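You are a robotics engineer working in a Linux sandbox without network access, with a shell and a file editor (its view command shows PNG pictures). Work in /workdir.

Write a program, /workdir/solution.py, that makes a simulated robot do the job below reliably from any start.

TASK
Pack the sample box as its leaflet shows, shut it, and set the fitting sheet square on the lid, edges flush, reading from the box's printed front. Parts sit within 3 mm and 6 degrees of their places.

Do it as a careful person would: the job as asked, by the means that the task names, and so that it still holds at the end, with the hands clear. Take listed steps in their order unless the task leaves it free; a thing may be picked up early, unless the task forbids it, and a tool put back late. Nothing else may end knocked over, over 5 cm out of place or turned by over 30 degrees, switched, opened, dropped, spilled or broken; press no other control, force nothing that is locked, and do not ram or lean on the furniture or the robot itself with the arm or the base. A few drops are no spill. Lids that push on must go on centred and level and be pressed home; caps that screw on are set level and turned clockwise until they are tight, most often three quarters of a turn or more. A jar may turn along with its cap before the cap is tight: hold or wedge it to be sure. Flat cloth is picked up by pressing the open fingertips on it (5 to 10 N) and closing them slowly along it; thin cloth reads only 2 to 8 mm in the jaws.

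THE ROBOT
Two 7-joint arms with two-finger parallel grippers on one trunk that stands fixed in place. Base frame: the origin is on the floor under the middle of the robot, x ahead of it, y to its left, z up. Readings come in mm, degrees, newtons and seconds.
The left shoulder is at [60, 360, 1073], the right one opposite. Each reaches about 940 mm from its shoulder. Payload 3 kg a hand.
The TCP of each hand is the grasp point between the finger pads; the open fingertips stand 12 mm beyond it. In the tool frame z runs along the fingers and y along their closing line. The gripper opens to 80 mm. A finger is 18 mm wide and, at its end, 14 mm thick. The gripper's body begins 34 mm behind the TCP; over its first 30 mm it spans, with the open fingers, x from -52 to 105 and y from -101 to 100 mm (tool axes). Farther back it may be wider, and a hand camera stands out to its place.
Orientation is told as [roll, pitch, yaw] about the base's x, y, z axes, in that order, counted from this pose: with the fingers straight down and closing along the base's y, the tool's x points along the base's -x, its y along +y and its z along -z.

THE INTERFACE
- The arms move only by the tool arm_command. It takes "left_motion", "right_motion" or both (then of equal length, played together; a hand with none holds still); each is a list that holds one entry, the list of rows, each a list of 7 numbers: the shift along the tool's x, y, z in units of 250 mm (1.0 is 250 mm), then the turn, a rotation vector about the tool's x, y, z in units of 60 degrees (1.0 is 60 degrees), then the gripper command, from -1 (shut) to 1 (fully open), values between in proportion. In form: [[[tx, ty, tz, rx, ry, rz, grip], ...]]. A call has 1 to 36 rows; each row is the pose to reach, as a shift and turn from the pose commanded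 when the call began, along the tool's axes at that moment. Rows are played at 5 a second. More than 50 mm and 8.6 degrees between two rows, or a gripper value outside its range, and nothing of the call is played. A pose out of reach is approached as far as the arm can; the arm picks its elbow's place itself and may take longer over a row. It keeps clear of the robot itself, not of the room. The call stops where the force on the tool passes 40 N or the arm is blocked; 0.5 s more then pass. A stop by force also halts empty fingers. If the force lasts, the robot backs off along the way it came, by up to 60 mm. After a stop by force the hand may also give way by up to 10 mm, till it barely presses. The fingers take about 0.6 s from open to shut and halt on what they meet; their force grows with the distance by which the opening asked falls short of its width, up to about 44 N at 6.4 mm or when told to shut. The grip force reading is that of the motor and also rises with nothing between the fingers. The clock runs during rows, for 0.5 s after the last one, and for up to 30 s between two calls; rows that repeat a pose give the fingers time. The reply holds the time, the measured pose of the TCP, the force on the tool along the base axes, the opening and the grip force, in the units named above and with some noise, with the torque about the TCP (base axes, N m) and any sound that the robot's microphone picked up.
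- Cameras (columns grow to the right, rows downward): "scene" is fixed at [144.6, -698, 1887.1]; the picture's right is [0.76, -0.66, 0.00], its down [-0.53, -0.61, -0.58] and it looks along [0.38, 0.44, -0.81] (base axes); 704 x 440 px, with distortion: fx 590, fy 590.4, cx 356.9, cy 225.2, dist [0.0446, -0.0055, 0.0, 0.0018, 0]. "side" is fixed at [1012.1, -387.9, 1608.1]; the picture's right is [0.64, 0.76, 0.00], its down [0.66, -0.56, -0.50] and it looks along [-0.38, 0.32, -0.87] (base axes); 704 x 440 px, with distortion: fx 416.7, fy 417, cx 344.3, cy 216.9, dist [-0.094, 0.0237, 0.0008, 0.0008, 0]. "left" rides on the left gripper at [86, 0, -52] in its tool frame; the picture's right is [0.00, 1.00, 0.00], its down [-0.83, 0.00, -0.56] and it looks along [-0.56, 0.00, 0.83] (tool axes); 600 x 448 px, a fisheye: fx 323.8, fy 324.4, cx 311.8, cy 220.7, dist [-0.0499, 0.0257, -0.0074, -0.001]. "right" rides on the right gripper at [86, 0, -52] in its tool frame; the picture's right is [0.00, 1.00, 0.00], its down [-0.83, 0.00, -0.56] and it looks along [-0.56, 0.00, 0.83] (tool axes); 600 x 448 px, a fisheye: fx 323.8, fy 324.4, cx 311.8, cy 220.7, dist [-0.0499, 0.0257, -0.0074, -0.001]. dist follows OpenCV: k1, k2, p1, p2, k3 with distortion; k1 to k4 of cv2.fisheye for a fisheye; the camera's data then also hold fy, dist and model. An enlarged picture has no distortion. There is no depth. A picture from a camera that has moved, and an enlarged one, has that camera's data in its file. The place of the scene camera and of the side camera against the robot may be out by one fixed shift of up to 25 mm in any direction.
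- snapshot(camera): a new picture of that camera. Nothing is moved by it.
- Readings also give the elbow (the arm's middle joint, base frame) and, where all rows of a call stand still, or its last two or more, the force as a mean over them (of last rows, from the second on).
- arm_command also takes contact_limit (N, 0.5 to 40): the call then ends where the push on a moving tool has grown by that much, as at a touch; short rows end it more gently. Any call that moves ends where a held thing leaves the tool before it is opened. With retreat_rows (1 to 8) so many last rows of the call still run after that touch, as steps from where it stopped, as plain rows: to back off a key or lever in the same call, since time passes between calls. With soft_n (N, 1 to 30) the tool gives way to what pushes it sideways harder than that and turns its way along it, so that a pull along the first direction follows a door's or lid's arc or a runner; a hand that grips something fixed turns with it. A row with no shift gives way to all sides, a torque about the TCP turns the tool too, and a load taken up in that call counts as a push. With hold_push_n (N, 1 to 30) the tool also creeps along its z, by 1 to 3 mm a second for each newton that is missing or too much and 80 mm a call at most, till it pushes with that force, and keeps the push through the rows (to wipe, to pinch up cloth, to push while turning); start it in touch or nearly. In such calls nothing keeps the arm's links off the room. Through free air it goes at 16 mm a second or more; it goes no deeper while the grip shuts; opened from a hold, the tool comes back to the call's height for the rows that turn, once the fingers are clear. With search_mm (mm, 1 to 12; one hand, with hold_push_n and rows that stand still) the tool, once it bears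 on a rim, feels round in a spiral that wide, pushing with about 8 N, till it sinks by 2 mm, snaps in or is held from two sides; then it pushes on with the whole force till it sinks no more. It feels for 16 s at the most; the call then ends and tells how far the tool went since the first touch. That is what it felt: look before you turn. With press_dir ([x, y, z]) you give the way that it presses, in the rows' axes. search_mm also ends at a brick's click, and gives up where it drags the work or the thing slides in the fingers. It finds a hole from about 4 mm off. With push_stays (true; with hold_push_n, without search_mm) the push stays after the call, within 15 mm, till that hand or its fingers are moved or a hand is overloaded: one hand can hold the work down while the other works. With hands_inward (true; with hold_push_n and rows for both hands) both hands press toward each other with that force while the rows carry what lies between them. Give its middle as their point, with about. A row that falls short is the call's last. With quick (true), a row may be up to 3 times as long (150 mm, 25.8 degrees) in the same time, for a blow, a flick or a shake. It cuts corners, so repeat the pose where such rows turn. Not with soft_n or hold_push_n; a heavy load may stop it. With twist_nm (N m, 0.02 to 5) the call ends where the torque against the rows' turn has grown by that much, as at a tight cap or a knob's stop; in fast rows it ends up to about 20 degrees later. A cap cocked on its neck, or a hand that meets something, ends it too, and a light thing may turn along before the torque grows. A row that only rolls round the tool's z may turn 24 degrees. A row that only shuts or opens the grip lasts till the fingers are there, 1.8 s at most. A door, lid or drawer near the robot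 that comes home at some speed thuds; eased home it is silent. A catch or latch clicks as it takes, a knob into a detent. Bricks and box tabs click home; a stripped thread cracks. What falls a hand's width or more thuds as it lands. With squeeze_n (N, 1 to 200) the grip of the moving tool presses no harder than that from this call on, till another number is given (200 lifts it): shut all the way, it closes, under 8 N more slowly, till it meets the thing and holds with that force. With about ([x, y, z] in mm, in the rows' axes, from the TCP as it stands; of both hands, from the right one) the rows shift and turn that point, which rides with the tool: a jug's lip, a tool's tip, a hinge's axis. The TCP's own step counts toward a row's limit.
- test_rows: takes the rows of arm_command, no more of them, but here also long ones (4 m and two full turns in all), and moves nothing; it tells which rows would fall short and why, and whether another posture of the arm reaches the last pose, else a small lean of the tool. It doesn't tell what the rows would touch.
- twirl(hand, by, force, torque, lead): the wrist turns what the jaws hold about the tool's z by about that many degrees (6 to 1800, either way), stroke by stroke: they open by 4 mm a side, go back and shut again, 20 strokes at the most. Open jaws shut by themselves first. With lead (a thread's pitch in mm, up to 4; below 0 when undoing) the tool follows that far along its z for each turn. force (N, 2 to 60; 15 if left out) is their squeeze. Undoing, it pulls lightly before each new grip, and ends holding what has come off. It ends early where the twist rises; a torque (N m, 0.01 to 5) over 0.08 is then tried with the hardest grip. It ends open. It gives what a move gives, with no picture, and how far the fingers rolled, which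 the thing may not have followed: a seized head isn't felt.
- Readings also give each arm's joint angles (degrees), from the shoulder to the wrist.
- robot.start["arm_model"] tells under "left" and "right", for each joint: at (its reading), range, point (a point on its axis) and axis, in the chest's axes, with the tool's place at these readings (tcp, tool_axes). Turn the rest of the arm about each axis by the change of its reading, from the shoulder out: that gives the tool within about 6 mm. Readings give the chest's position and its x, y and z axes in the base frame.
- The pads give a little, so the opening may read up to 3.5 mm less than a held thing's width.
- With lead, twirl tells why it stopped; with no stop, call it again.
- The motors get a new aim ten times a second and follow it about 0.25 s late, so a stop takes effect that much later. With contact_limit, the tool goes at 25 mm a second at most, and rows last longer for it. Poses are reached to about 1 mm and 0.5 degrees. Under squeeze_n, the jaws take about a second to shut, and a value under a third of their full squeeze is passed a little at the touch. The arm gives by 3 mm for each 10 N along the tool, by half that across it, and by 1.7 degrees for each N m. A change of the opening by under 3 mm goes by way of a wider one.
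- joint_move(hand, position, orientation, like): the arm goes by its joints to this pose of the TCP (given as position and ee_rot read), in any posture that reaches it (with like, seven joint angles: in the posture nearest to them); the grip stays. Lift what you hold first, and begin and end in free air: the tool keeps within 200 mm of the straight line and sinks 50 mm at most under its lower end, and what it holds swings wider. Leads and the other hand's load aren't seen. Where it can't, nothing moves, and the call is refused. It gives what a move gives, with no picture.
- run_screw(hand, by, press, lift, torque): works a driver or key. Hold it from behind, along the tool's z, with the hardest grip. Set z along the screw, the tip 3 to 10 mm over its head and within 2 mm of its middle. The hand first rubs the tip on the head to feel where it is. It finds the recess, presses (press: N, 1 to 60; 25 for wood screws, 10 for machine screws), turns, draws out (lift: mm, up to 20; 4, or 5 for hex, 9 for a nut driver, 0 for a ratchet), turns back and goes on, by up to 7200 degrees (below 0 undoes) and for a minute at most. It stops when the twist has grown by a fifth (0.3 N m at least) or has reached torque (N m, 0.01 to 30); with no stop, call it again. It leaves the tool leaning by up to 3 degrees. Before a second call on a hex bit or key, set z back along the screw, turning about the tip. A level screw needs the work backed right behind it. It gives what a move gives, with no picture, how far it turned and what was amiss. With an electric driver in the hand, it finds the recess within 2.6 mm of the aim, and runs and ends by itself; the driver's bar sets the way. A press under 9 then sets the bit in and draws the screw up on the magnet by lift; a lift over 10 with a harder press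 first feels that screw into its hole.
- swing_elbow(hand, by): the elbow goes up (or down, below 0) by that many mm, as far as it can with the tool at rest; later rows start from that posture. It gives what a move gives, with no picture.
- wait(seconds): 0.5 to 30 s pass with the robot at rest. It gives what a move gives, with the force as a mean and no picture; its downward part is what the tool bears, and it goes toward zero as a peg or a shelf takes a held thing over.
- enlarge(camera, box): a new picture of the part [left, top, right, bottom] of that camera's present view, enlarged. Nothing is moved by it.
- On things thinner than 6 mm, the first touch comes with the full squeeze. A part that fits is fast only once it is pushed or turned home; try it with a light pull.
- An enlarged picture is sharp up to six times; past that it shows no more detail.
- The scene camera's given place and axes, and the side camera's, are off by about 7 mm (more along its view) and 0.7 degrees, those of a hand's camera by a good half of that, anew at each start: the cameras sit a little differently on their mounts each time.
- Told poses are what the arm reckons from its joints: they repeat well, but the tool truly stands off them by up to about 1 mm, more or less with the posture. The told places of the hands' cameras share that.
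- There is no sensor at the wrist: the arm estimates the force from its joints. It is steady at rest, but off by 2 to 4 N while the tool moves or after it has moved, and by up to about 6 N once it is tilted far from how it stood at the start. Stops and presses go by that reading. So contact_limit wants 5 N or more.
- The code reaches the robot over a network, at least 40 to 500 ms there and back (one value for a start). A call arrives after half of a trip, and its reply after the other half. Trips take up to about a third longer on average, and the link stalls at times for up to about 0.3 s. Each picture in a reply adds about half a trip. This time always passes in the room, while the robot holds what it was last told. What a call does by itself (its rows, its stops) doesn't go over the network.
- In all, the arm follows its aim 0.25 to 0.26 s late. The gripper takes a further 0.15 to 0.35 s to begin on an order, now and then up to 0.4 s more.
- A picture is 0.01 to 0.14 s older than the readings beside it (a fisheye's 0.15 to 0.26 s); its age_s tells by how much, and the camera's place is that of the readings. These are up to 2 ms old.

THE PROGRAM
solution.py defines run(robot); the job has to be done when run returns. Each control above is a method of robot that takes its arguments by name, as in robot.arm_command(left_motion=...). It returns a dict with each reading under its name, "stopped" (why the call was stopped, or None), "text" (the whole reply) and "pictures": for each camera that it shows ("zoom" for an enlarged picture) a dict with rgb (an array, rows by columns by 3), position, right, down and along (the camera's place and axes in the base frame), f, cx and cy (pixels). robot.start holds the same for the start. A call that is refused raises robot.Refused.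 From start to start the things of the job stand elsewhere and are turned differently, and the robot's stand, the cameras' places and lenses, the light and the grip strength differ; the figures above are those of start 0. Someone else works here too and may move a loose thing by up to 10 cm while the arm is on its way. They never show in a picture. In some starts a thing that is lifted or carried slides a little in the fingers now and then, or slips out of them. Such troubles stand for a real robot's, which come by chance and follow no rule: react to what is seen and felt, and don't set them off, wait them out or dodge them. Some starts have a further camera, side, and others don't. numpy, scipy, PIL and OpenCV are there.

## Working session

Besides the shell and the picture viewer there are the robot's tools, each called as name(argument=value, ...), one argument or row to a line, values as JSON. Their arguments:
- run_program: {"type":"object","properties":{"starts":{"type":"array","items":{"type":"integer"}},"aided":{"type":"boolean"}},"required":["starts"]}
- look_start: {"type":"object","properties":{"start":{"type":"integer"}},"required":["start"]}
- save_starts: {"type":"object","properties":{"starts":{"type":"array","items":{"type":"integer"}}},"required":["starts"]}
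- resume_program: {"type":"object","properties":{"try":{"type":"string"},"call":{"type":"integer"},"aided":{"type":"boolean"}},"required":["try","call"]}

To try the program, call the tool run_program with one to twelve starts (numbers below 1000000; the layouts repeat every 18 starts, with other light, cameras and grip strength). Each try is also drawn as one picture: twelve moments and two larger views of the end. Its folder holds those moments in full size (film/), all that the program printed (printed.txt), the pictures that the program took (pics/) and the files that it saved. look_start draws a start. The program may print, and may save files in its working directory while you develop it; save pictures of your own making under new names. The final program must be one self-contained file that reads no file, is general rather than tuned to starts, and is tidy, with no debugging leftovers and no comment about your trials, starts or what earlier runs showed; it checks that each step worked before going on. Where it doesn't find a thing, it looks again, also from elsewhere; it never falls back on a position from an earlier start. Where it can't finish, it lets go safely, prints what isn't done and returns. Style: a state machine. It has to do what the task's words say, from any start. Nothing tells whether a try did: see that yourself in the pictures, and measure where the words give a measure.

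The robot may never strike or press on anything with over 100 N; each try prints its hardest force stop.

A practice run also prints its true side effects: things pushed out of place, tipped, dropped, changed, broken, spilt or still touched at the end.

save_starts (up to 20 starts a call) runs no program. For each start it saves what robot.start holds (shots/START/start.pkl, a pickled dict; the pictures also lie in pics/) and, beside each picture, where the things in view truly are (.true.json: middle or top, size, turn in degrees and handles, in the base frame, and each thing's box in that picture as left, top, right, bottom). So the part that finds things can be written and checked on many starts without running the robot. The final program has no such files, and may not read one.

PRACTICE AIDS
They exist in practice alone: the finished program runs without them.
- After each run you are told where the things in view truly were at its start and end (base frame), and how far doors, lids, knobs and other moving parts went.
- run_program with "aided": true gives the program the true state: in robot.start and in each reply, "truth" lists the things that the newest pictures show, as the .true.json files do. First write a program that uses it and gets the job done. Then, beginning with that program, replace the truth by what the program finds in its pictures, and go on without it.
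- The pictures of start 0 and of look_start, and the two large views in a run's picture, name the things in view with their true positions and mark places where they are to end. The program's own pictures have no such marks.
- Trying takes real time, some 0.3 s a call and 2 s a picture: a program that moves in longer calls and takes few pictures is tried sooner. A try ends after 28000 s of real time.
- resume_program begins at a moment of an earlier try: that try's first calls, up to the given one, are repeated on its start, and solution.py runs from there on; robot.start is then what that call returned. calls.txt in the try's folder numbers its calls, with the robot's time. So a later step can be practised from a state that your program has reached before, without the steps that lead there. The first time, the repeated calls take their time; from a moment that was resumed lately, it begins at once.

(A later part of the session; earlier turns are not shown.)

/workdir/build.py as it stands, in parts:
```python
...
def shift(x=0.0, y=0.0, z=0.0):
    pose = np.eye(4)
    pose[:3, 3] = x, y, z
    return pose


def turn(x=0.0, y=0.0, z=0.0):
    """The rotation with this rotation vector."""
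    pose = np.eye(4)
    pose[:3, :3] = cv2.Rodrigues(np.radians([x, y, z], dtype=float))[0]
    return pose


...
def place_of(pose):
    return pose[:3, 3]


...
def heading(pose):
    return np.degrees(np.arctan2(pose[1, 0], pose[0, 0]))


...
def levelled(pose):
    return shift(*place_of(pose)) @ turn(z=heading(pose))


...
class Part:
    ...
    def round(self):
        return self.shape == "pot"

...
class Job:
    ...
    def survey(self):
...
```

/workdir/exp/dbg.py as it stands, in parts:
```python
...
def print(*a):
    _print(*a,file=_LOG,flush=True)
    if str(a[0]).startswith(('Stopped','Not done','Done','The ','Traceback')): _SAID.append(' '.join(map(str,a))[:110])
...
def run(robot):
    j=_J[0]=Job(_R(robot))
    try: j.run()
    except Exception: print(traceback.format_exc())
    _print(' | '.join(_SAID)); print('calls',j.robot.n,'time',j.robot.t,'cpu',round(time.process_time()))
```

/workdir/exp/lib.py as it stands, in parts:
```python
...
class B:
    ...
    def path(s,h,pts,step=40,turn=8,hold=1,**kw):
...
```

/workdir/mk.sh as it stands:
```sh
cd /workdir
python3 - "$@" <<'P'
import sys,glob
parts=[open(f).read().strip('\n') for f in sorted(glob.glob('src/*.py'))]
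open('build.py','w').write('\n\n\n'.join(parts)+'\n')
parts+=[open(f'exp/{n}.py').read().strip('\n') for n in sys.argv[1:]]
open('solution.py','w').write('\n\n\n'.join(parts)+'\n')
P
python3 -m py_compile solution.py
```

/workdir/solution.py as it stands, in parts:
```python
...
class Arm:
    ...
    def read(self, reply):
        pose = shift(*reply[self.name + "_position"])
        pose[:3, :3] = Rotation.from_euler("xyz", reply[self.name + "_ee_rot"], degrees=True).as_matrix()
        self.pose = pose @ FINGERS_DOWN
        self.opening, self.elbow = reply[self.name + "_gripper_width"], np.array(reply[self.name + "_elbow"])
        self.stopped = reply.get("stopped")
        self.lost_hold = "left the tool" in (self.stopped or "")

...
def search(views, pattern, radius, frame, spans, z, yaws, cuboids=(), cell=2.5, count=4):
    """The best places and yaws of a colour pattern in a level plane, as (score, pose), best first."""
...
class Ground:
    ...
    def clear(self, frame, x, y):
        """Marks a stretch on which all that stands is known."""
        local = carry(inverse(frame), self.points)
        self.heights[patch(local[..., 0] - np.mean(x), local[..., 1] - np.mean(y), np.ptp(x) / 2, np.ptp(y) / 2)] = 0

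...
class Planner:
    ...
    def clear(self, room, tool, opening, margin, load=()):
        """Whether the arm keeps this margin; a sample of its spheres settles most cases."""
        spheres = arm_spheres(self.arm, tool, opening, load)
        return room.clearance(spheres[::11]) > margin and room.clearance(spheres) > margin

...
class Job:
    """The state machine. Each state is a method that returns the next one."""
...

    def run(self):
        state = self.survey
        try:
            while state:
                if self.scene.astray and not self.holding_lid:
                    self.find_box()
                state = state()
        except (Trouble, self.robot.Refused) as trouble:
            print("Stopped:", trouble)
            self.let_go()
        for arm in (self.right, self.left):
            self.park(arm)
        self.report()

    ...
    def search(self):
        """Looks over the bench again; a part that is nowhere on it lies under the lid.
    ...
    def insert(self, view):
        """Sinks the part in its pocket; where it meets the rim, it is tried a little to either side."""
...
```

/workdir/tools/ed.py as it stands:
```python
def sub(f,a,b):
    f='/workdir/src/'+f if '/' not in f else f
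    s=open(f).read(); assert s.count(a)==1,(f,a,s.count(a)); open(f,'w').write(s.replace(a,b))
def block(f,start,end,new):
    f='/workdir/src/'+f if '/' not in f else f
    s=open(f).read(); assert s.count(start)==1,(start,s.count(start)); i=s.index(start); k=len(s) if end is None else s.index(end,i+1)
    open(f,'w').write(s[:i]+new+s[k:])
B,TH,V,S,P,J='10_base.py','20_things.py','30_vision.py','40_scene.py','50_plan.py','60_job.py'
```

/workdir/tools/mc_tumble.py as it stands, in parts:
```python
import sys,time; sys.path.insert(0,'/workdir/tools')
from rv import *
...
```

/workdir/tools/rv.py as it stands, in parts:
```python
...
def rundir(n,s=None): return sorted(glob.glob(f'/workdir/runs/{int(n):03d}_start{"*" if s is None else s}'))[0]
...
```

```bash
cd /workdir && cat src/10_base.py
```

```text
"""Pack the sample box as its leaflet shows, shut it and square the fitting sheet on its lid.

Lengths are in mm and angles in degrees. Poses are 4 x 4 matrices. The box's frame lies on the
table under the middle of the box, with x toward the hinge and y to the left of someone who faces
the printed front.
"""
from collections import Counter
from dataclasses import dataclass
from functools import lru_cache
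from itertools import product, takewhile

import cv2
import numpy as np
from scipy import ndimage
from scipy.linalg import block_diag
from scipy.spatial.transform import Rotation

HANDS = ("right", "left")
UP = np.array([0.0, 0.0, 1.0])


class Trouble(Exception):
    """A step that cannot be finished."""


# ---------------------------------------------------------------- geometry

def shift(x=0.0, y=0.0, z=0.0):
    pose = np.eye(4)
    pose[:3, 3] = x, y, z
    return pose


def turn(x=0.0, y=0.0, z=0.0):
    """The rotation with this rotation vector."""
    pose = np.eye(4)
    pose[:3, :3] = cv2.Rodrigues(np.radians([x, y, z], dtype=float))[0]
    return pose


def inverse(pose):
    back = np.eye(4)
    back[:3, :3] = pose[:3, :3].T
    back[:3, 3] = -pose[:3, :3].T @ pose[:3, 3]
    return back


def place_of(pose):
    return pose[:3, 3]


def turn_of(pose):
    only = pose.copy()
    only[:3, 3] = 0
    return only


def rotvec(pose):
    return Rotation.from_matrix(pose[:3, :3]).as_rotvec(degrees=True)


def carry(pose, points):
    return np.asarray(points, float) @ pose[:3, :3].T + pose[:3, 3]


def nudge(step):
    """The small motion with these three shifts and three turns."""
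    return shift(*step[:3]) @ turn(*step[3:6])


def gap(a, b):
    """The distance and the angle between two poses."""
    between = inverse(a) @ b
    return np.linalg.norm(place_of(between)), np.linalg.norm(rotvec(between))


def heading(pose):
    return np.degrees(np.arctan2(pose[1, 0], pose[0, 0]))


def tilt(pose):
    return np.degrees(np.arccos(np.clip(pose[2, 2], -1, 1)))


def levelled(pose):
    return shift(*place_of(pose)) @ turn(z=heading(pose))


def wrap(angle, period=360.0):
    return (angle + period / 2) % period - period / 2


def unit(vectors):
    return vectors / np.maximum(np.linalg.norm(vectors, axis=-1, keepdims=True), 1e-9)


def sin(angle):
    return np.sin(np.radians(angle))


def cos(angle):
    return np.cos(np.radians(angle))


def cuboid(pose, x, y, z):
    """A cuboid, as its middle's pose and its half sizes, from its spans in the given frame."""
    spans = np.array([x, y, z], float)
    return pose @ shift(*spans.mean(1)), np.abs(spans[:, 1] - spans[:, 0]) / 2


def skin(cuboids, spacing, radius=0.0):
    """Spheres, as rows of x, y, z and radius, on the faces of the cuboids."""
    found = []
    for pose, half in cuboids:
        grid = np.stack(np.meshgrid(*(np.linspace(-1, 1, int(2 * size / spacing) + 2) for size in half)), -1).reshape(-1, 3)
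        found.append(carry(pose, grid[np.abs(grid).max(1) == 1] * half))
    points = np.concatenate(found)
    return np.c_[points, np.full(len(points), radius)]


def screened(eye, points, cuboids):
    """Which points have one of the cuboids between them and the eye."""
    rays = points.reshape(-1, 3) - eye
    ways, hidden = unit(rays), np.zeros(len(rays), bool)
    for pose, half in cuboids:
        toward = place_of(pose) - eye
        tangent = toward @ toward - half @ half
        near = ways @ toward > (np.sqrt(tangent) if tangent > 0 else -np.inf)
        start, way = -toward @ pose[:3, :3], rays[near] @ pose[:3, :3] + 1e-9
        low, high = (-half - start) / way, (half - start) / way
        enter, leave = np.minimum(low, high).max(1), np.maximum(low, high).min(1)
        hidden[near] |= (enter < leave) & (enter < 1) & (leave > 0)
    return hidden.reshape(points.shape[:-1])


# ---------------------------------------------------------------- the arms

FINGERS_DOWN = np.diag([-1.0, 1.0, -1.0, 1.0])
TIP, FINGER_WIDTH = 12.0, 18.0
FULL_OPENING, WIDEST_GRASP = 80.0, 66.0
UPPER_ARM, LOWER_ARM, WRIST_BACK, WRIST_ASIDE = 327.0, 393.0, 207.0, 88.0
EASY_REACH, LONGEST_REACH = 690.0, 715.0
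HOME_POSTURE = [0.0, 20.0, 0.0, 120.0, 0.0, 45.0, 0.0]
ROWS_A_CALL = 36


def tool_pose(place, yaw=0.0, pitch=0.0, roll=0.0):
    """The tool pointing down, pitched about its closing line, rolled, and yawed."""
    return shift(*place) @ turn(z=yaw) @ turn(x=roll) @ turn(y=pitch) @ FINGERS_DOWN


def yaw_of(pose):
    """How far the tool is turned about the upright, whichever way it leans."""
    return np.degrees(np.arctan2(-pose[1, 0] - pose[0, 1], pose[1, 1] - pose[0, 0]))


def yaw_and_lean(pose):
    """Splits the tool's turn into a yaw and the lean that is left in the yawed frame."""
    yaw = yaw_of(pose)
    return yaw, rotvec(turn(z=-yaw) @ pose @ FINGERS_DOWN)


class Arm:
    """One arm: its readings, its reach and its moves."""

    def __init__(self, robot, name):
        self.robot, self.name = robot, name
        self.side = 1 if name == "left" else -1
        self.read(robot.start)
        self.jaws = self.opening
        self.shoulder = np.add(robot.start["chest position"], robot.start["arm_model"][name]["point"][0])
        self.mount = inverse(self.pose) @ camera_pose(robot.start["pictures"][name])

    def read(self, reply):
        pose = shift(*reply[self.name + "_position"])
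        pose[:3, :3] = Rotation.from_euler("xyz", reply[self.name + "_ee_rot"], degrees=True).as_matrix()
        self.pose = pose @ FINGERS_DOWN
        self.opening, self.elbow = reply[self.name + "_gripper_width"], np.array(reply[self.name + "_elbow"])
        self.stopped = reply.get("stopped")
        self.lost_hold = "left the tool" in (self.stopped or "")

    def picture(self):
        picture = self.robot.snapshot(camera=self.name)["pictures"][self.name]
        self.pose = camera_pose(picture) @ inverse(self.mount)
        return View(picture, self.name, self.pose, self.opening)

    def enlarge(self, view, points):
        """Adds an enlarged picture of these points to the view that the camera still has."""
        pixels, size = view.pixels(points), np.array(view.rgb.shape[1::-1]) - 1
        middle, half = pixels.mean(0), max(np.ptp(pixels, axis=0).max() / 2 + 12, 55)
        if view.framed(middle):
            box = np.clip([middle - half, middle + half], 0, size).astype(int).ravel().tolist()
            view.add_zoom(self.robot.enlarge(camera=self.name, box=box)["pictures"]["zoom"])

    def wrist(self, pose):
        """Where the wrist's middle lies when it faces the shoulder."""
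        axis = pose[:3, 2]
        hub = place_of(pose) - WRIST_BACK * axis
        inward = self.shoulder - hub
        return hub + WRIST_ASIDE * unit(inward - axis * (inward @ axis))

    def stretch(self, pose):
        return np.linalg.norm(self.wrist(pose) - self.shoulder)

    def middle_yaw(self, pose):
        """The tool's yaw at this place with the last joint in the middle of its range."""
        out = self.wrist(pose) - self.shoulder
        return np.degrees(np.arctan2(out[1], out[0])) - 45 * self.side

    def wind(self, pose):
        """About how far the last joint stands from the middle of its range."""
        return wrap(yaw_of(pose) - self.middle_yaw(pose))

    def bend(self, pose):
        """How far to the left of the arm's own bearing a level hand points."""
        out, ahead = place_of(pose) - WRIST_BACK * pose[:3, 2] - self.shoulder, pose[:3, 2]
        return np.degrees(np.arctan2(np.cross(out, ahead)[2], out[:2] @ ahead[:2]))

    def droop(self, pose):
        """The angle between the forearm and the line from the shoulder to the wrist."""
        far = self.stretch(pose)
        return np.degrees(np.arccos(min((LOWER_ARM ** 2 + far ** 2 - UPPER_ARM ** 2) / (2 * LOWER_ARM * far), 1)))

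    def flex(self, pose):
        """About how much more steeply than the forearm the tool points down."""
        out = unit(self.wrist(pose) - self.shoulder)
        return np.degrees(np.arctan2(-pose[2, 2], pose[:3, 2] @ unit(out * [1, 1, 0])) + np.arcsin(out[2])) - self.droop(pose) - 12

    def reaches(self, pose, wind=145.0):
        """Whether the arm gets to the pose with its joints well inside their ranges; a leaning tool leaves less choice."""
        if self.stretch(pose) > LONGEST_REACH or abs(self.wind(pose)) > wind:
            return False
        return pose[2, 2] < -cos(20) or self.flex(pose) > max(3, (abs(self.wind(pose)) - 100) * 1.2)

    def drawn_in(self, pose, *like):
        """The pose, brought toward the shoulder until it is in easy reach, or no farther off than those like it."""
        limit = max([EASY_REACH] + [self.stretch(other) for other in like])
        while self.stretch(pose) > limit + 0.1:
            pose = shift(*(self.stretch(pose) - limit) * unit(self.shoulder - self.wrist(pose)) * [1, 1, 0]) @ pose
        return pose

    def viewpoint(self, eye, yaw, slant):
        """The tool's pose with its camera at this place, or as near as the arm gets, looking down at this slant."""
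        pose = tool_pose((0, 0, 0), yaw, tilt(self.mount) - slant)
        return self.drawn_in(shift(*(eye - carry(pose, place_of(self.mount)))) @ pose)

    def line(self, start, end, step=45.0, swing=8.0):
        """Poses along a straight way; the yaw goes round the side that the last joint allows.

        The left arm has postures of its own for its near-level poses, and takes the short way to them.
        """
        yaws = [self.middle_yaw(pose) + self.wind(pose) for pose in (start, end)]
        leans = [yaw_and_lean(pose)[1] for pose in (start, end)]
        if abs(wrap(yaws[1] - yaws[0])) < 25 or self.name == "left" and np.linalg.norm(leans, axis=1).max() > 58:
            yaws[1] = yaws[0] + wrap(yaws[1] - yaws[0])
        angle = np.hypot(yaws[1] - yaws[0], 1.3 * np.linalg.norm(leans[1] - leans[0]))
        count = int(max(gap(start, end)[0] / step, angle / swing)) + 1

        def between(share):
            place, yaw, lean = (first + (last - first) * share for first, last in ((place_of(start), place_of(end)), yaws, leans))
            pose = shift(*place) @ turn(z=yaw) @ turn(*lean) @ FINGERS_DOWN
            return self.drawn_in(pose, start, end) if angle > 25 else pose
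        return [between(share) for share in np.arange(1, count + 1) / count]

    def way(self, stops, step=45.0, swing=8.0, dwell=0):
        """Poses through all the stops, resting at each corner for so many rows."""
        poses, last = [], self.pose
        for stop in stops:
            poses += poses[-1:] * dwell + self.line(last, stop, step, swing)
            last = stop
        return poses

    def rows(self, poses, jaws):
        """Rows from the present pose; a turn is counted on past the half."""
        rows, last = [], np.zeros(3)
        for pose, width in zip(inverse(self.pose) @ np.array(poses), jaws):
            short = rotvec(pose)
            last = min((short, short - 360 * unit(short)), key=lambda way: np.linalg.norm(way - last))
            rows.append([*(place_of(pose) / 250).tolist(), *(last / 60).tolist(), float(np.clip(width / 40 - 1, -1, 1))])
        return rows

    def command(self, rows, **options):
        self.read(self.robot.arm_command(**{self.name + "_motion": [rows]}, **options))
        return not self.stopped

    def play(self, poses, jaws=None, **options):
        """Runs through the poses; tells whether the tool got to the last one."""
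        steps = list(zip(poses, np.broadcast_to(self.jaws if jaws is None else jaws, len(poses))))
        steps.append(steps[-1])
        while steps:
            batch = []
            while steps and len(batch) < ROWS_A_CALL:
                pose, self.jaws = steps[0]
                way = self.line(batch[-1][0] if batch else self.pose, pose, 49.0, 8.4)
                batch.append(steps.pop(0) if len(way) == 1 else (way[0], self.jaws))
            if not self.command(self.rows(*zip(*batch)), **options) or gap(self.pose, batch[-1][0])[0] > 150:
                return False
        distance, angle = gap(self.pose, poses[-1])
        return distance < 6 and angle < 3

    def nearly_at(self, pose):
        """Whether a move that nothing stopped fell short by no more than a joint at its limit explains."""
        return not self.stopped and bool(np.all(np.less(gap(self.pose, pose), (12, 8))))

    def move(self, *stops, jaws=None, step=45.0, swing=7.5, **options):
        return self.play(self.way(stops, step, swing, dwell=1), jaws, **options)

    def settle(self, pose, within=0.3, angle=0.15):
        """Takes up what a move has left over."""
        for _ in range(3):
            distance, off = gap(self.pose, pose)
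            if distance < within and off < angle or not self.move(pose):
                return

    def grip(self, width, **options):
        self.jaws = width
        return self.command([[0.0] * 6 + [float(np.clip(width / 40 - 1, -1, 1))]] * 2, **options)

    def can_follow(self, stops):
        """Asks the robot whether the arm can go through these poses from where it is."""
        poses = self.way(stops, 400.0, 40.0)[:ROWS_A_CALL]
        try:
            reply = self.robot.test_rows(**{self.name + "_motion": [self.rows(poses, [self.jaws] * len(poses))]})
        except self.robot.Refused:
            return False
        return "fall short" not in reply["text"]

    def take_posture(self, pose, joints):
        """Goes to a pose in free air, in the posture nearest to these joint angles."""
        orientation = Rotation.from_matrix((pose @ FINGERS_DOWN)[:3, :3]).as_euler("xyz", degrees=True)
        try:
            self.read(self.robot.joint_move(hand=self.name, position=place_of(pose).tolist(), orientation=orientation.tolist(), like=joints))
        except self.robot.Refused:
            return self.move(pose)
        return not self.stopped

    def raise_elbow(self):
        """Brings the elbow back over the line from the shoulder to the wrist, where the plans expect it."""
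        if abs(unit(np.cross(UP, self.wrist(self.pose) - self.shoulder)) @ (self.elbow - self.shoulder)) > 70:
            self.read(self.robot.swing_elbow(hand=self.name, by=300))

    def rest(self, seconds=0.5):
        self.read(self.robot.wait(seconds=seconds))
```

```bash
cd /workdir && python3 - <<'E'
import sys; sys.path.insert(0,'/workdir/tools')
from ed import *
sub(J,'''    def run(self):
        state = self.survey
''','''    def run(self):
        """Steps through the states; whatever cuts them short, the hands end empty and clear."""
        state = self.survey
''')
sub(J,"        except (Trouble, self.robot.Refused) as trouble:","        except Exception as trouble:")
E
cat >> exp/dbg.py <<'E'
_lg=Job.let_go
def _let_go(j):
    if 'Trouble' not in traceback.format_exc()[-200:]: print(traceback.format_exc())
    _lg(j)
Job.let_go=_let_go
E
sh mk.sh; python3 - <<'E'
import ast,re,collections
src=open('/workdir/solution.py').read(); t=ast.parse(src)
defs=set()
for n in ast.walk(t):
    if isinstance(n,(ast.FunctionDef,ast.ClassDef)): defs.add(n.name)
    if isinstance(n,ast.Name) and isinstance(n.ctx,ast.Store): defs.add(n.id)
    if isinstance(n,ast.Attribute) and isinstance(n.ctx,ast.Store): defs.add(n.attr)
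    if isinstance(n,ast.alias): defs.add(n.asname or n.name)
used=collections.Counter()
for n in ast.walk(t):
    if isinstance(n,ast.Name) and isinstance(n.ctx,ast.Load): used[n.id]+=1
    if isinstance(n,ast.Attribute) and isinstance(n.ctx,ast.Load): used[n.attr]+=1
print('unused',sorted(d for d in defs if not used[d]))
for f in ast.walk(t):
    if isinstance(f,ast.FunctionDef):
        loads={n.id for n in ast.walk(f) if isinstance(n,ast.Name) and isinstance(n.ctx,ast.Load)}
        st={n.id for n in ast.walk(f) if isinstance(n,ast.Name) and isinstance(n.ctx,ast.Store)}|{a.arg for a in f.args.args}
        u=st-loads-{'_','self'}
        if u: print(f.name,u)
print(len(src.splitlines()),'lines; longest',max(map(len,src.splitlines())))
print([l for l in src.splitlines() if re.search(r'open\(|truth|debug|trial|start \d|TODO|imwrite|pickle',l)])
print(*[l.strip() for l in src.splitlines() if '#' in l or 'print(' in l],sep='\n')
E
```

```text
unused ['_', '__init__', 'levelled']
2552 lines; longest 141
['        trials = [pull_in(draws[i], slopes, places, clear, -fit.step, precision, blur) for i in np.argsort(-votes)[:6]]', '        change, firmness = max(trials, key=lambda trial: agreement(slopes @ trial[0], places, clear, 0.8).sum()', '                               - 0.5 * (fit.step + trial[0]) @ precision @ (fit.step + trial[0]))']
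# ---------------------------------------------------------------- geometry
# ---------------------------------------------------------------- the arms
# ---------------------------------------------------------------- the things
# ---------------------------------------------------------------- pictures
COLOURS = {  # hue, saturation and brightness in a picture that is balanced on the bench's colour
# ---------------------------------------------------------------- fitting outlines
# ---------------------------------------------------------------- what is known of the scene
# The box and its lid
# The parts
# The sheet
# ---------------------------------------------------------------- planning
RELEASE_SWING = 15.0  # by this much the jaws spring open as they let go
ROOMY, TIGHT, SNUG = (8.0, 5.0), (4.5, 2.0), (2.5, 1.2)  # the play in the jaws and the margin round the hand
# ---------------------------------------------------------------- the job
# Views: the camera's x, y and height, the tool's yaw, and the slant of the line of sight.
# Scooping: the sheet's tilt, the fingers' slope and their opening, from under the edge to the grip.
SHEET_RUN_ON = 15.0  # by this much the sheet runs on over the lid as it is let go
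print("Stopped:", trouble)
print("Not done: " + ", ".join(left_over) if left_over else "Done.")
# Moving about and looking
# States: taking stock
# States: the lid
# States: the parts
print(f"Packed the {self.part.name}.")
print(f"The {part.name} slipped out of the fingers.")
# States: the sheet
print("The sheet slipped out of the fingers.")
```

```bash
cd /workdir && sed -n 1,135p src/20_things.py
```

```text
# ---------------------------------------------------------------- the things

TABLE = 730.0
BOX_DEPTH, BOX_WIDTH, BOX_HEIGHT, WALL = 152.0, 214.0, 58.0, 3.0
FOAM_TOP, POCKET_FLOOR, POCKET_PLAY, SEAT = 34.0, 25.0, 1.0, 24.3
LID_THICKNESS, LID_LIP = 2.5, 20.0
LID_TOP = BOX_HEIGHT + LID_THICKNESS
LID_OPEN, LID_AJAR = 150.0, 22.0
SHEET_LENGTH, SHEET_WIDTH, SHEET_THICKNESS = 210.0, 148.0, 1.0
REST_SIZE = 145.0, 85.0, 35.0
LEAFLET_LEAN = 20.0
RACK_HEADS = {"blue": -93, "green": -31, "red": 31, "yellow": 93}

ANY, DARKER, LIGHTER = np.zeros(3), -unit(np.ones(3)), unit(np.ones(3))
LESS_OLIVE = unit(np.array([-0.7, -1.0, 0.2]))


def edge(points, along, across, tint=ANY):
    """Edge samples: a point, the edge's way, the way across it and how the colour changes that way."""
    return np.stack(np.broadcast_arrays(points, along, across, tint), 1).astype(float)


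def stroke(start, end, across, tint=ANY, spacing=3.0):
    start, end = np.array(start, float), np.array(end, float)
    length = np.linalg.norm(end - start)
    count = int(np.clip(length / spacing, 3, 24))
    inset = min(2.5, length / 5) / length
    return edge(start + np.outer(np.linspace(inset, 1 - inset, count), end - start), unit(end - start), across, tint)


def rectangle(x, y, z, half_x, half_y, tint=ANY, spacing=3.0):
    corners = np.array([[1, -1, 0], [1, 1, 0], [-1, 1, 0], [-1, -1, 0]])
    points = corners * [half_x, half_y, 0] + [x, y, z]
    return np.concatenate([stroke(points[i - 1], points[i], (corners[i - 1] + corners[i]) / 2, tint, spacing)
                           for i in range(4)])


def circle(x, y, z, radius, count, tint=ANY):
    angles = np.arange(count) * 360.0 / count
    out = np.stack([cos(angles), sin(angles), 0 * angles], 1)
    return edge(out * radius + [x, y, z], np.cross([0, 0, 1], out), out, tint)


def facing(edges, eye):
    """How far the upright face under each sample is turned to the eye, as a cosine."""
    return (unit(eye - edges[:, 0]) * edges[:, 2]).sum(1)


def cuboid_edges(half, eye):
    """The outline and the creases of a cuboid; a crease beside a face seen edge-on is left out."""
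    found = []
    for along in range(3):
        for signs in ((1, 1), (1, -1), (-1, 1), (-1, -1)):
            normals = np.delete(np.eye(3), along, 0) * np.array(signs)[:, None]
            middle, reach = normals.sum(0) * half, np.eye(3)[along] * half
            low, high = sorted(normals @ unit(eye - middle))
            if low < 0 < high or low > 0.1:
                found.append(stroke(middle - reach, middle + reach, normals.sum(0)))
    return found


def block_edges(half, eye):
    """A show block's steel body and its two end caps, which are a little lower and narrower."""
    x, y, z = half
    body, drop = 0.72 * x + 0.15, 0.45
    caps = np.concatenate(cuboid_edges(half - [0, 0.4, drop], eye + [0, 0, drop]))
    caps[:, 0, 2] -= drop
    found = [caps[(np.abs(caps[:, 0, 0]) > body) | (caps[:, 0, 2] < 0) | (eye[2] <= z)]]
    side = np.sign(eye[1]) * y
    if unit(eye - [0, side, 0])[1] * np.sign(side) > 0.5:
        found += [stroke((end * body, side, -z), (end * body, side, z), (end, 0, 0)) for end in (1, -1)]
    return found + [rectangle(0, 0, z, body, y - 0.15)] * int(eye[2] > z)


def pack_edges(half, eye):
    """The pack is a carton, a shade smaller than its nominal size."""
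    return cuboid_edges(half - [0.35, 0.35, 0.2], eye)


def pot_edges(half, eye):
    """A pot's lid and, below it, the body, which is a little narrower and bevelled at its foot."""
    radius, _, z = half
    lid, foot = circle(0, 0, z, radius - 0.2, 40), circle(0, 0, 3.0 - z, radius - 0.55, 24)
    found = [lid if eye[2] > z else lid[facing(lid, eye) > 0.15],
             foot[facing(foot, eye) > 0.15] if eye[2] > -z else circle(0, 0, -z, radius - 1.9, 32)]
    if abs(unit(eye)[2]) < cos(45):
        bearing, aside = np.degrees([np.arctan2(eye[1], eye[0]), np.arccos(radius / np.hypot(*eye[:2]))])
        for out in (turn(z=bearing + side * aside)[:3, 0] for side in (1, -1)):
            found.append(stroke(out * (radius - 0.55) - UP * z, out * (radius - 0.2) + UP * z, out, spacing=1.5))
    return found


def rail_edges(half, eye):
    """The rail's head, its narrower foot, and the tapers that lead to its end faces."""
    x, y, z = half
    halves = [cuboid(np.eye(4), (5.1 - x, x - 5.1), (-width, width), (0, height)) for width, height in ((y, z), (0.8 * y, -z))]
    found = []
    for pose, size in halves:
        edges = np.concatenate(cuboid_edges(size, eye - place_of(pose)))
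        edges[:, 0] += place_of(pose)
        found.append(edges)
    tip = 0.75 * z
    for end in (x, -x):
        found += [stroke((end, -width, height), (end, width, height), (end / x, 0, height / tip), spacing=2.0)
                  for width, height in ((tip, tip), (0.8 * tip, -tip))]
        found += [stroke((end, side * tip, 0), (end, side * tip, tip), (end / x, side, 0)) for side in (1, -1)]
    edges = np.concatenate(found)
    solids = [(pose, size - 0.15) for pose, size in halves] + [(np.eye(4), np.array([x - 0.15, 0.8 * tip, tip]))]
    (_, aside, up), lengthwise = edges[:, 0].T, edges[:, 1, 0] != 0
    faint = (up == 0) & (np.abs(aside) < y) | (up < tip) & ~lengthwise & (unit(eye)[2] > 0.5)
    return [edges[~screened(eye, edges[:, 0], solids) & ~faint]]


def patch(x, y, half_x, half_y):
    return (np.abs(x) <= half_x) & (np.abs(y) <= half_y)


@dataclass(frozen=True)
class Part:
    """A part to pack. Its frame lies in its middle, with x along it and z up.

    depth is how far the fingertips reach down its sides on the way into the box, squeeze how hard they hold.
    Rounded edges make a held part look farther from the camera than it is, by recess.
    """
    name: str
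    shape: str
    colour: str
    size: tuple
    pocket: tuple
    depth: float
    squeeze: float
    cap: float = 0.0
    holes: tuple = ()
    bore: float = 0.0
    recess: float = 0.0
```

```bash
cd /workdir && python3 - <<'E'
import sys; sys.path.insert(0,'/workdir/tools')
from ed import *
sub(B,'''def levelled(pose):
    return shift(*place_of(pose)) @ turn(z=heading(pose))


''','')
s=open(V).read(); import re
print([l for l in s.splitlines() if 'trial' in l])
s=s.replace('trials','pulls').replace('trial','pull'); open(V,'w').write(s)
E
grep -n "pull" src/30_vision.py; sed -n 195,302p src/30_vision.py
```

```text
262:def pull_in(change, slopes, places, clear, back, precision, blur):
265:        pull = clear * np.exp(-0.5 * (((slopes @ change)[:, None] - places) / width) ** 2)
266:        pull /= (pull.sum(1, keepdims=True) + 0.25) * max(width, 1.2) ** 2
267:        firmness = precision + slopes.T @ (slopes * pull.sum(1)[:, None])
268:        change = np.linalg.solve(firmness, slopes.T @ (pull * places).sum(1) + precision @ back)
292:        trials = [pull_in(draws[i], slopes, places, clear, -fit.step, precision, blur) for i in np.argsort(-votes)[:6]]


# ---------------------------------------------------------------- fitting outlines

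@dataclass
class Fit:
    step: np.ndarray
    cover: np.ndarray
    samples: int = 0
    matched: int = 0
    score: float = 0.0
    surprise: float = 0.0

    @property
    def share(self):
        return self.matched / max(self.samples, 1)

    @property
    def weight(self):
        return self.score - 0.4 * (self.samples - self.matched)

    @property
    def merit(self):
        return self.score - self.surprise


def crossings(view, pixels, normals, tints, radius):
    """Where edges cross the normal through each pixel, and how clear they are, from 0 to 1."""
    steps = np.arange(-radius - 1, radius + 1.1, 0.5)
    line = pixels[:, None] + steps[:, None] * normals[:, None]
    aside = (normals[:, ::-1] * [1, -1])[:, None]
    light = sum(view.sample(line + way * aside, view.light) for way in (-1.0, 0.0, 1.0)) / 3

    def rising(profile):
        change = profile[:, 2:] - profile[:, :-2]
        return np.where(tints.any(1)[:, None], (change * tints[:, None]).sum(-1), np.linalg.norm(change, axis=-1))

    rise, contrast = rising(light), rising(light ** (1 / GAMMA))
    before, here, after = rise[:, :-2], rise[:, 1:-1], rise[:, 2:]
    peaks = np.where((here > before) & (here >= after), np.maximum(contrast[:, 1:-1] - 3.0, 0), 0)
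    places = steps[2:-2] + 0.25 * (before - after) / np.minimum(before - 2 * here + after, -1e-6)
    best = np.argsort(-peaks, axis=1)[:, :6]
    peaks, places = np.take_along_axis(peaks, best, 1), np.take_along_axis(places, best, 1)
    return np.where(peaks > 0, places, 0), peaks / (peaks + 5.0)


def observe(view, outline, relative, step, cover, cuboids):
    """How the outline's samples move with the step, and the edges that lie within their doubt."""
    seen = relative(view, step)
    edges = outline(place_of(inverse(seen)))
    edges = edges[view.sees(carry(view.pose @ seen, edges[:, 0]), cuboids)]
    if not len(edges):
        return np.zeros((0, len(step))), np.zeros((0, 6)), np.zeros((0, 6))
    pixels, along, across = (view.lens(carry(seen, edges[:, 0] + 0.1 * way)) for way in (0, edges[:, 1], edges[:, 2]))
    normals = unit((along - pixels)[:, ::-1] * [1, -1])
    normals *= np.where(((across - pixels) * normals).sum(1) < 0, -1, 1)[:, None]
    slopes = np.stack([((view.lens(carry(relative(view, step + 0.01 * axis), edges[:, 0])) - pixels) * normals).sum(1)
                       for axis in np.eye(len(step))], 1) / 0.01
    doubt = np.sqrt(((slopes @ cover) * slopes).sum(1))
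    radius = np.ceil(np.clip(3 * np.percentile(doubt, 80), 3, 60))
    return (slopes, *crossings(view, pixels, normals, edges[:, 3], radius))


def agreement(moves, places, clear, blur):
    return (clear * np.exp(-0.5 * ((moves[..., None] - places) / blur) ** 2)).max(-1)


def pull_in(change, slopes, places, clear, back, precision, blur):
    """Draws the outline onto the edges near it while the reach of each edge shrinks."""
    for width in np.geomspace(blur, 0.6, 8):
        pull = clear * np.exp(-0.5 * (((slopes @ change)[:, None] - places) / width) ** 2)
        pull /= (pull.sum(1, keepdims=True) + 0.25) * max(width, 1.2) ** 2
        firmness = precision + slopes.T @ (slopes * pull.sum(1)[:, None])
        change = np.linalg.solve(firmness, slopes.T @ (pull * places).sum(1) + precision @ back)
    return change, firmness


def align(views, outline, relative, cover, cuboids=()):
    """Finds the step, within the doubt of this covariance, that lays an outline on the pictures' edges.

    relative(view, step) is the thing's pose in the camera's frame, outline(eye) its edges.
    """
    precision = np.linalg.inv(cover)
    fit = Fit(np.zeros(len(cover)), cover)
    for narrowing in (1.0, 0.2, 0.0):
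        doubt = cover * narrowing ** 2
        slopes, places, clear = (np.concatenate(column) for column in zip(
            *(observe(view, outline, relative, fit.step, doubt, cuboids) for view in views)))
        if len(slopes) < 12:
            return Fit(np.zeros(len(cover)), cover)
        draws = np.random.default_rng(0).standard_normal((1 + int(2500 * narrowing), len(cover)))
        draws = 1.2 * narrowing * draws @ np.linalg.cholesky(cover).T
        draws[0] = 0
        few = slice(None, None, len(slopes) // 150 + 1)
        moves = draws @ slopes[few].T
        blur = max(1.0, moves.std() / 4)
        votes = agreement(moves, places[few], clear[few], blur).sum(1)
        trials = [pull_in(draws[i], slopes, places, clear, -fit.step, precision, blur) for i in np.argsort(-votes)[:6]]
        change, firmness = max(trials, key=lambda trial: agreement(slopes @ trial[0], places, clear, 0.8).sum()
                               - 0.5 * (fit.step + trial[0]) @ precision @ (fit.step + trial[0]))
        hits = agreement(slopes @ change, places, clear, 0.8)
        step = fit.step + change
        fit = Fit(step, np.linalg.inv(firmness), len(hits), (hits > 0.25).sum(), hits.sum(), 0.5 * step @ precision @ step)
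    return fit


def spread(*doubts):
    return np.diag(np.square(np.concatenate([np.ravel(doubt) for doubt in doubts])))Traceback (most recent call last):
  File "<stdin>", line 8, in <module>
FileNotFoundError: [Errno 2] No such file or directory: '30_vision.py'
```

```bash
cd /workdir && sed -i 's/trials/drawn/g; s/lambda trial: agreement(slopes @ trial\[0\]/lambda pulled: agreement(slopes @ pulled[0]/; s/fit.step + trial\[0\]/fit.step + pulled[0]/g; s/\bdrawn = \[pull_in/candidates = [pull_in/; s/max(drawn, key/max(candidates, key/' src/30_vision.py && grep -n "candidates\|pulled\|trial\|drawn" src/30_vision.py; grep -n levelled src/*.py; rm -rf /tmp/src_c15b; cp -r src /tmp/src_c15b; sh mk.sh && cp solution.py /tmp/solution_c15b.py && cmp solution.py build.py && python3 -c "
import sys; sys.path.insert(0,'/workdir/tools')
from rv import *
j,v=survey(rundir(62,248)); print({p.name:place_of(q).round() for p,q in j.scene.loose.items()})"
```

```text
292:        candidates = [pull_in(draws[i], slopes, places, clear, -fit.step, precision, blur) for i in np.argsort(-votes)[:6]]
293:        change, firmness = max(candidates, key=lambda pulled: agreement(slopes @ pulled[0], places, clear, 0.8).sum()
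294:                               - 0.5 * (fit.step + pulled[0]) @ precision @ (fit.step + pulled[0]))
{'rail': array([ 782., -247.,  740.]), 'small block': array([ 731., -246.,  740.]), 'medium block': array([ 565., -303.,  741.]), 'large block': array([812., -91., 743.]), 'white pot': array([ 522., -234.,  743.]), 'orange pack': array([ 650., -241.,  742.]), 'yellow pot': array([ 723., -158.,  744.])}
```

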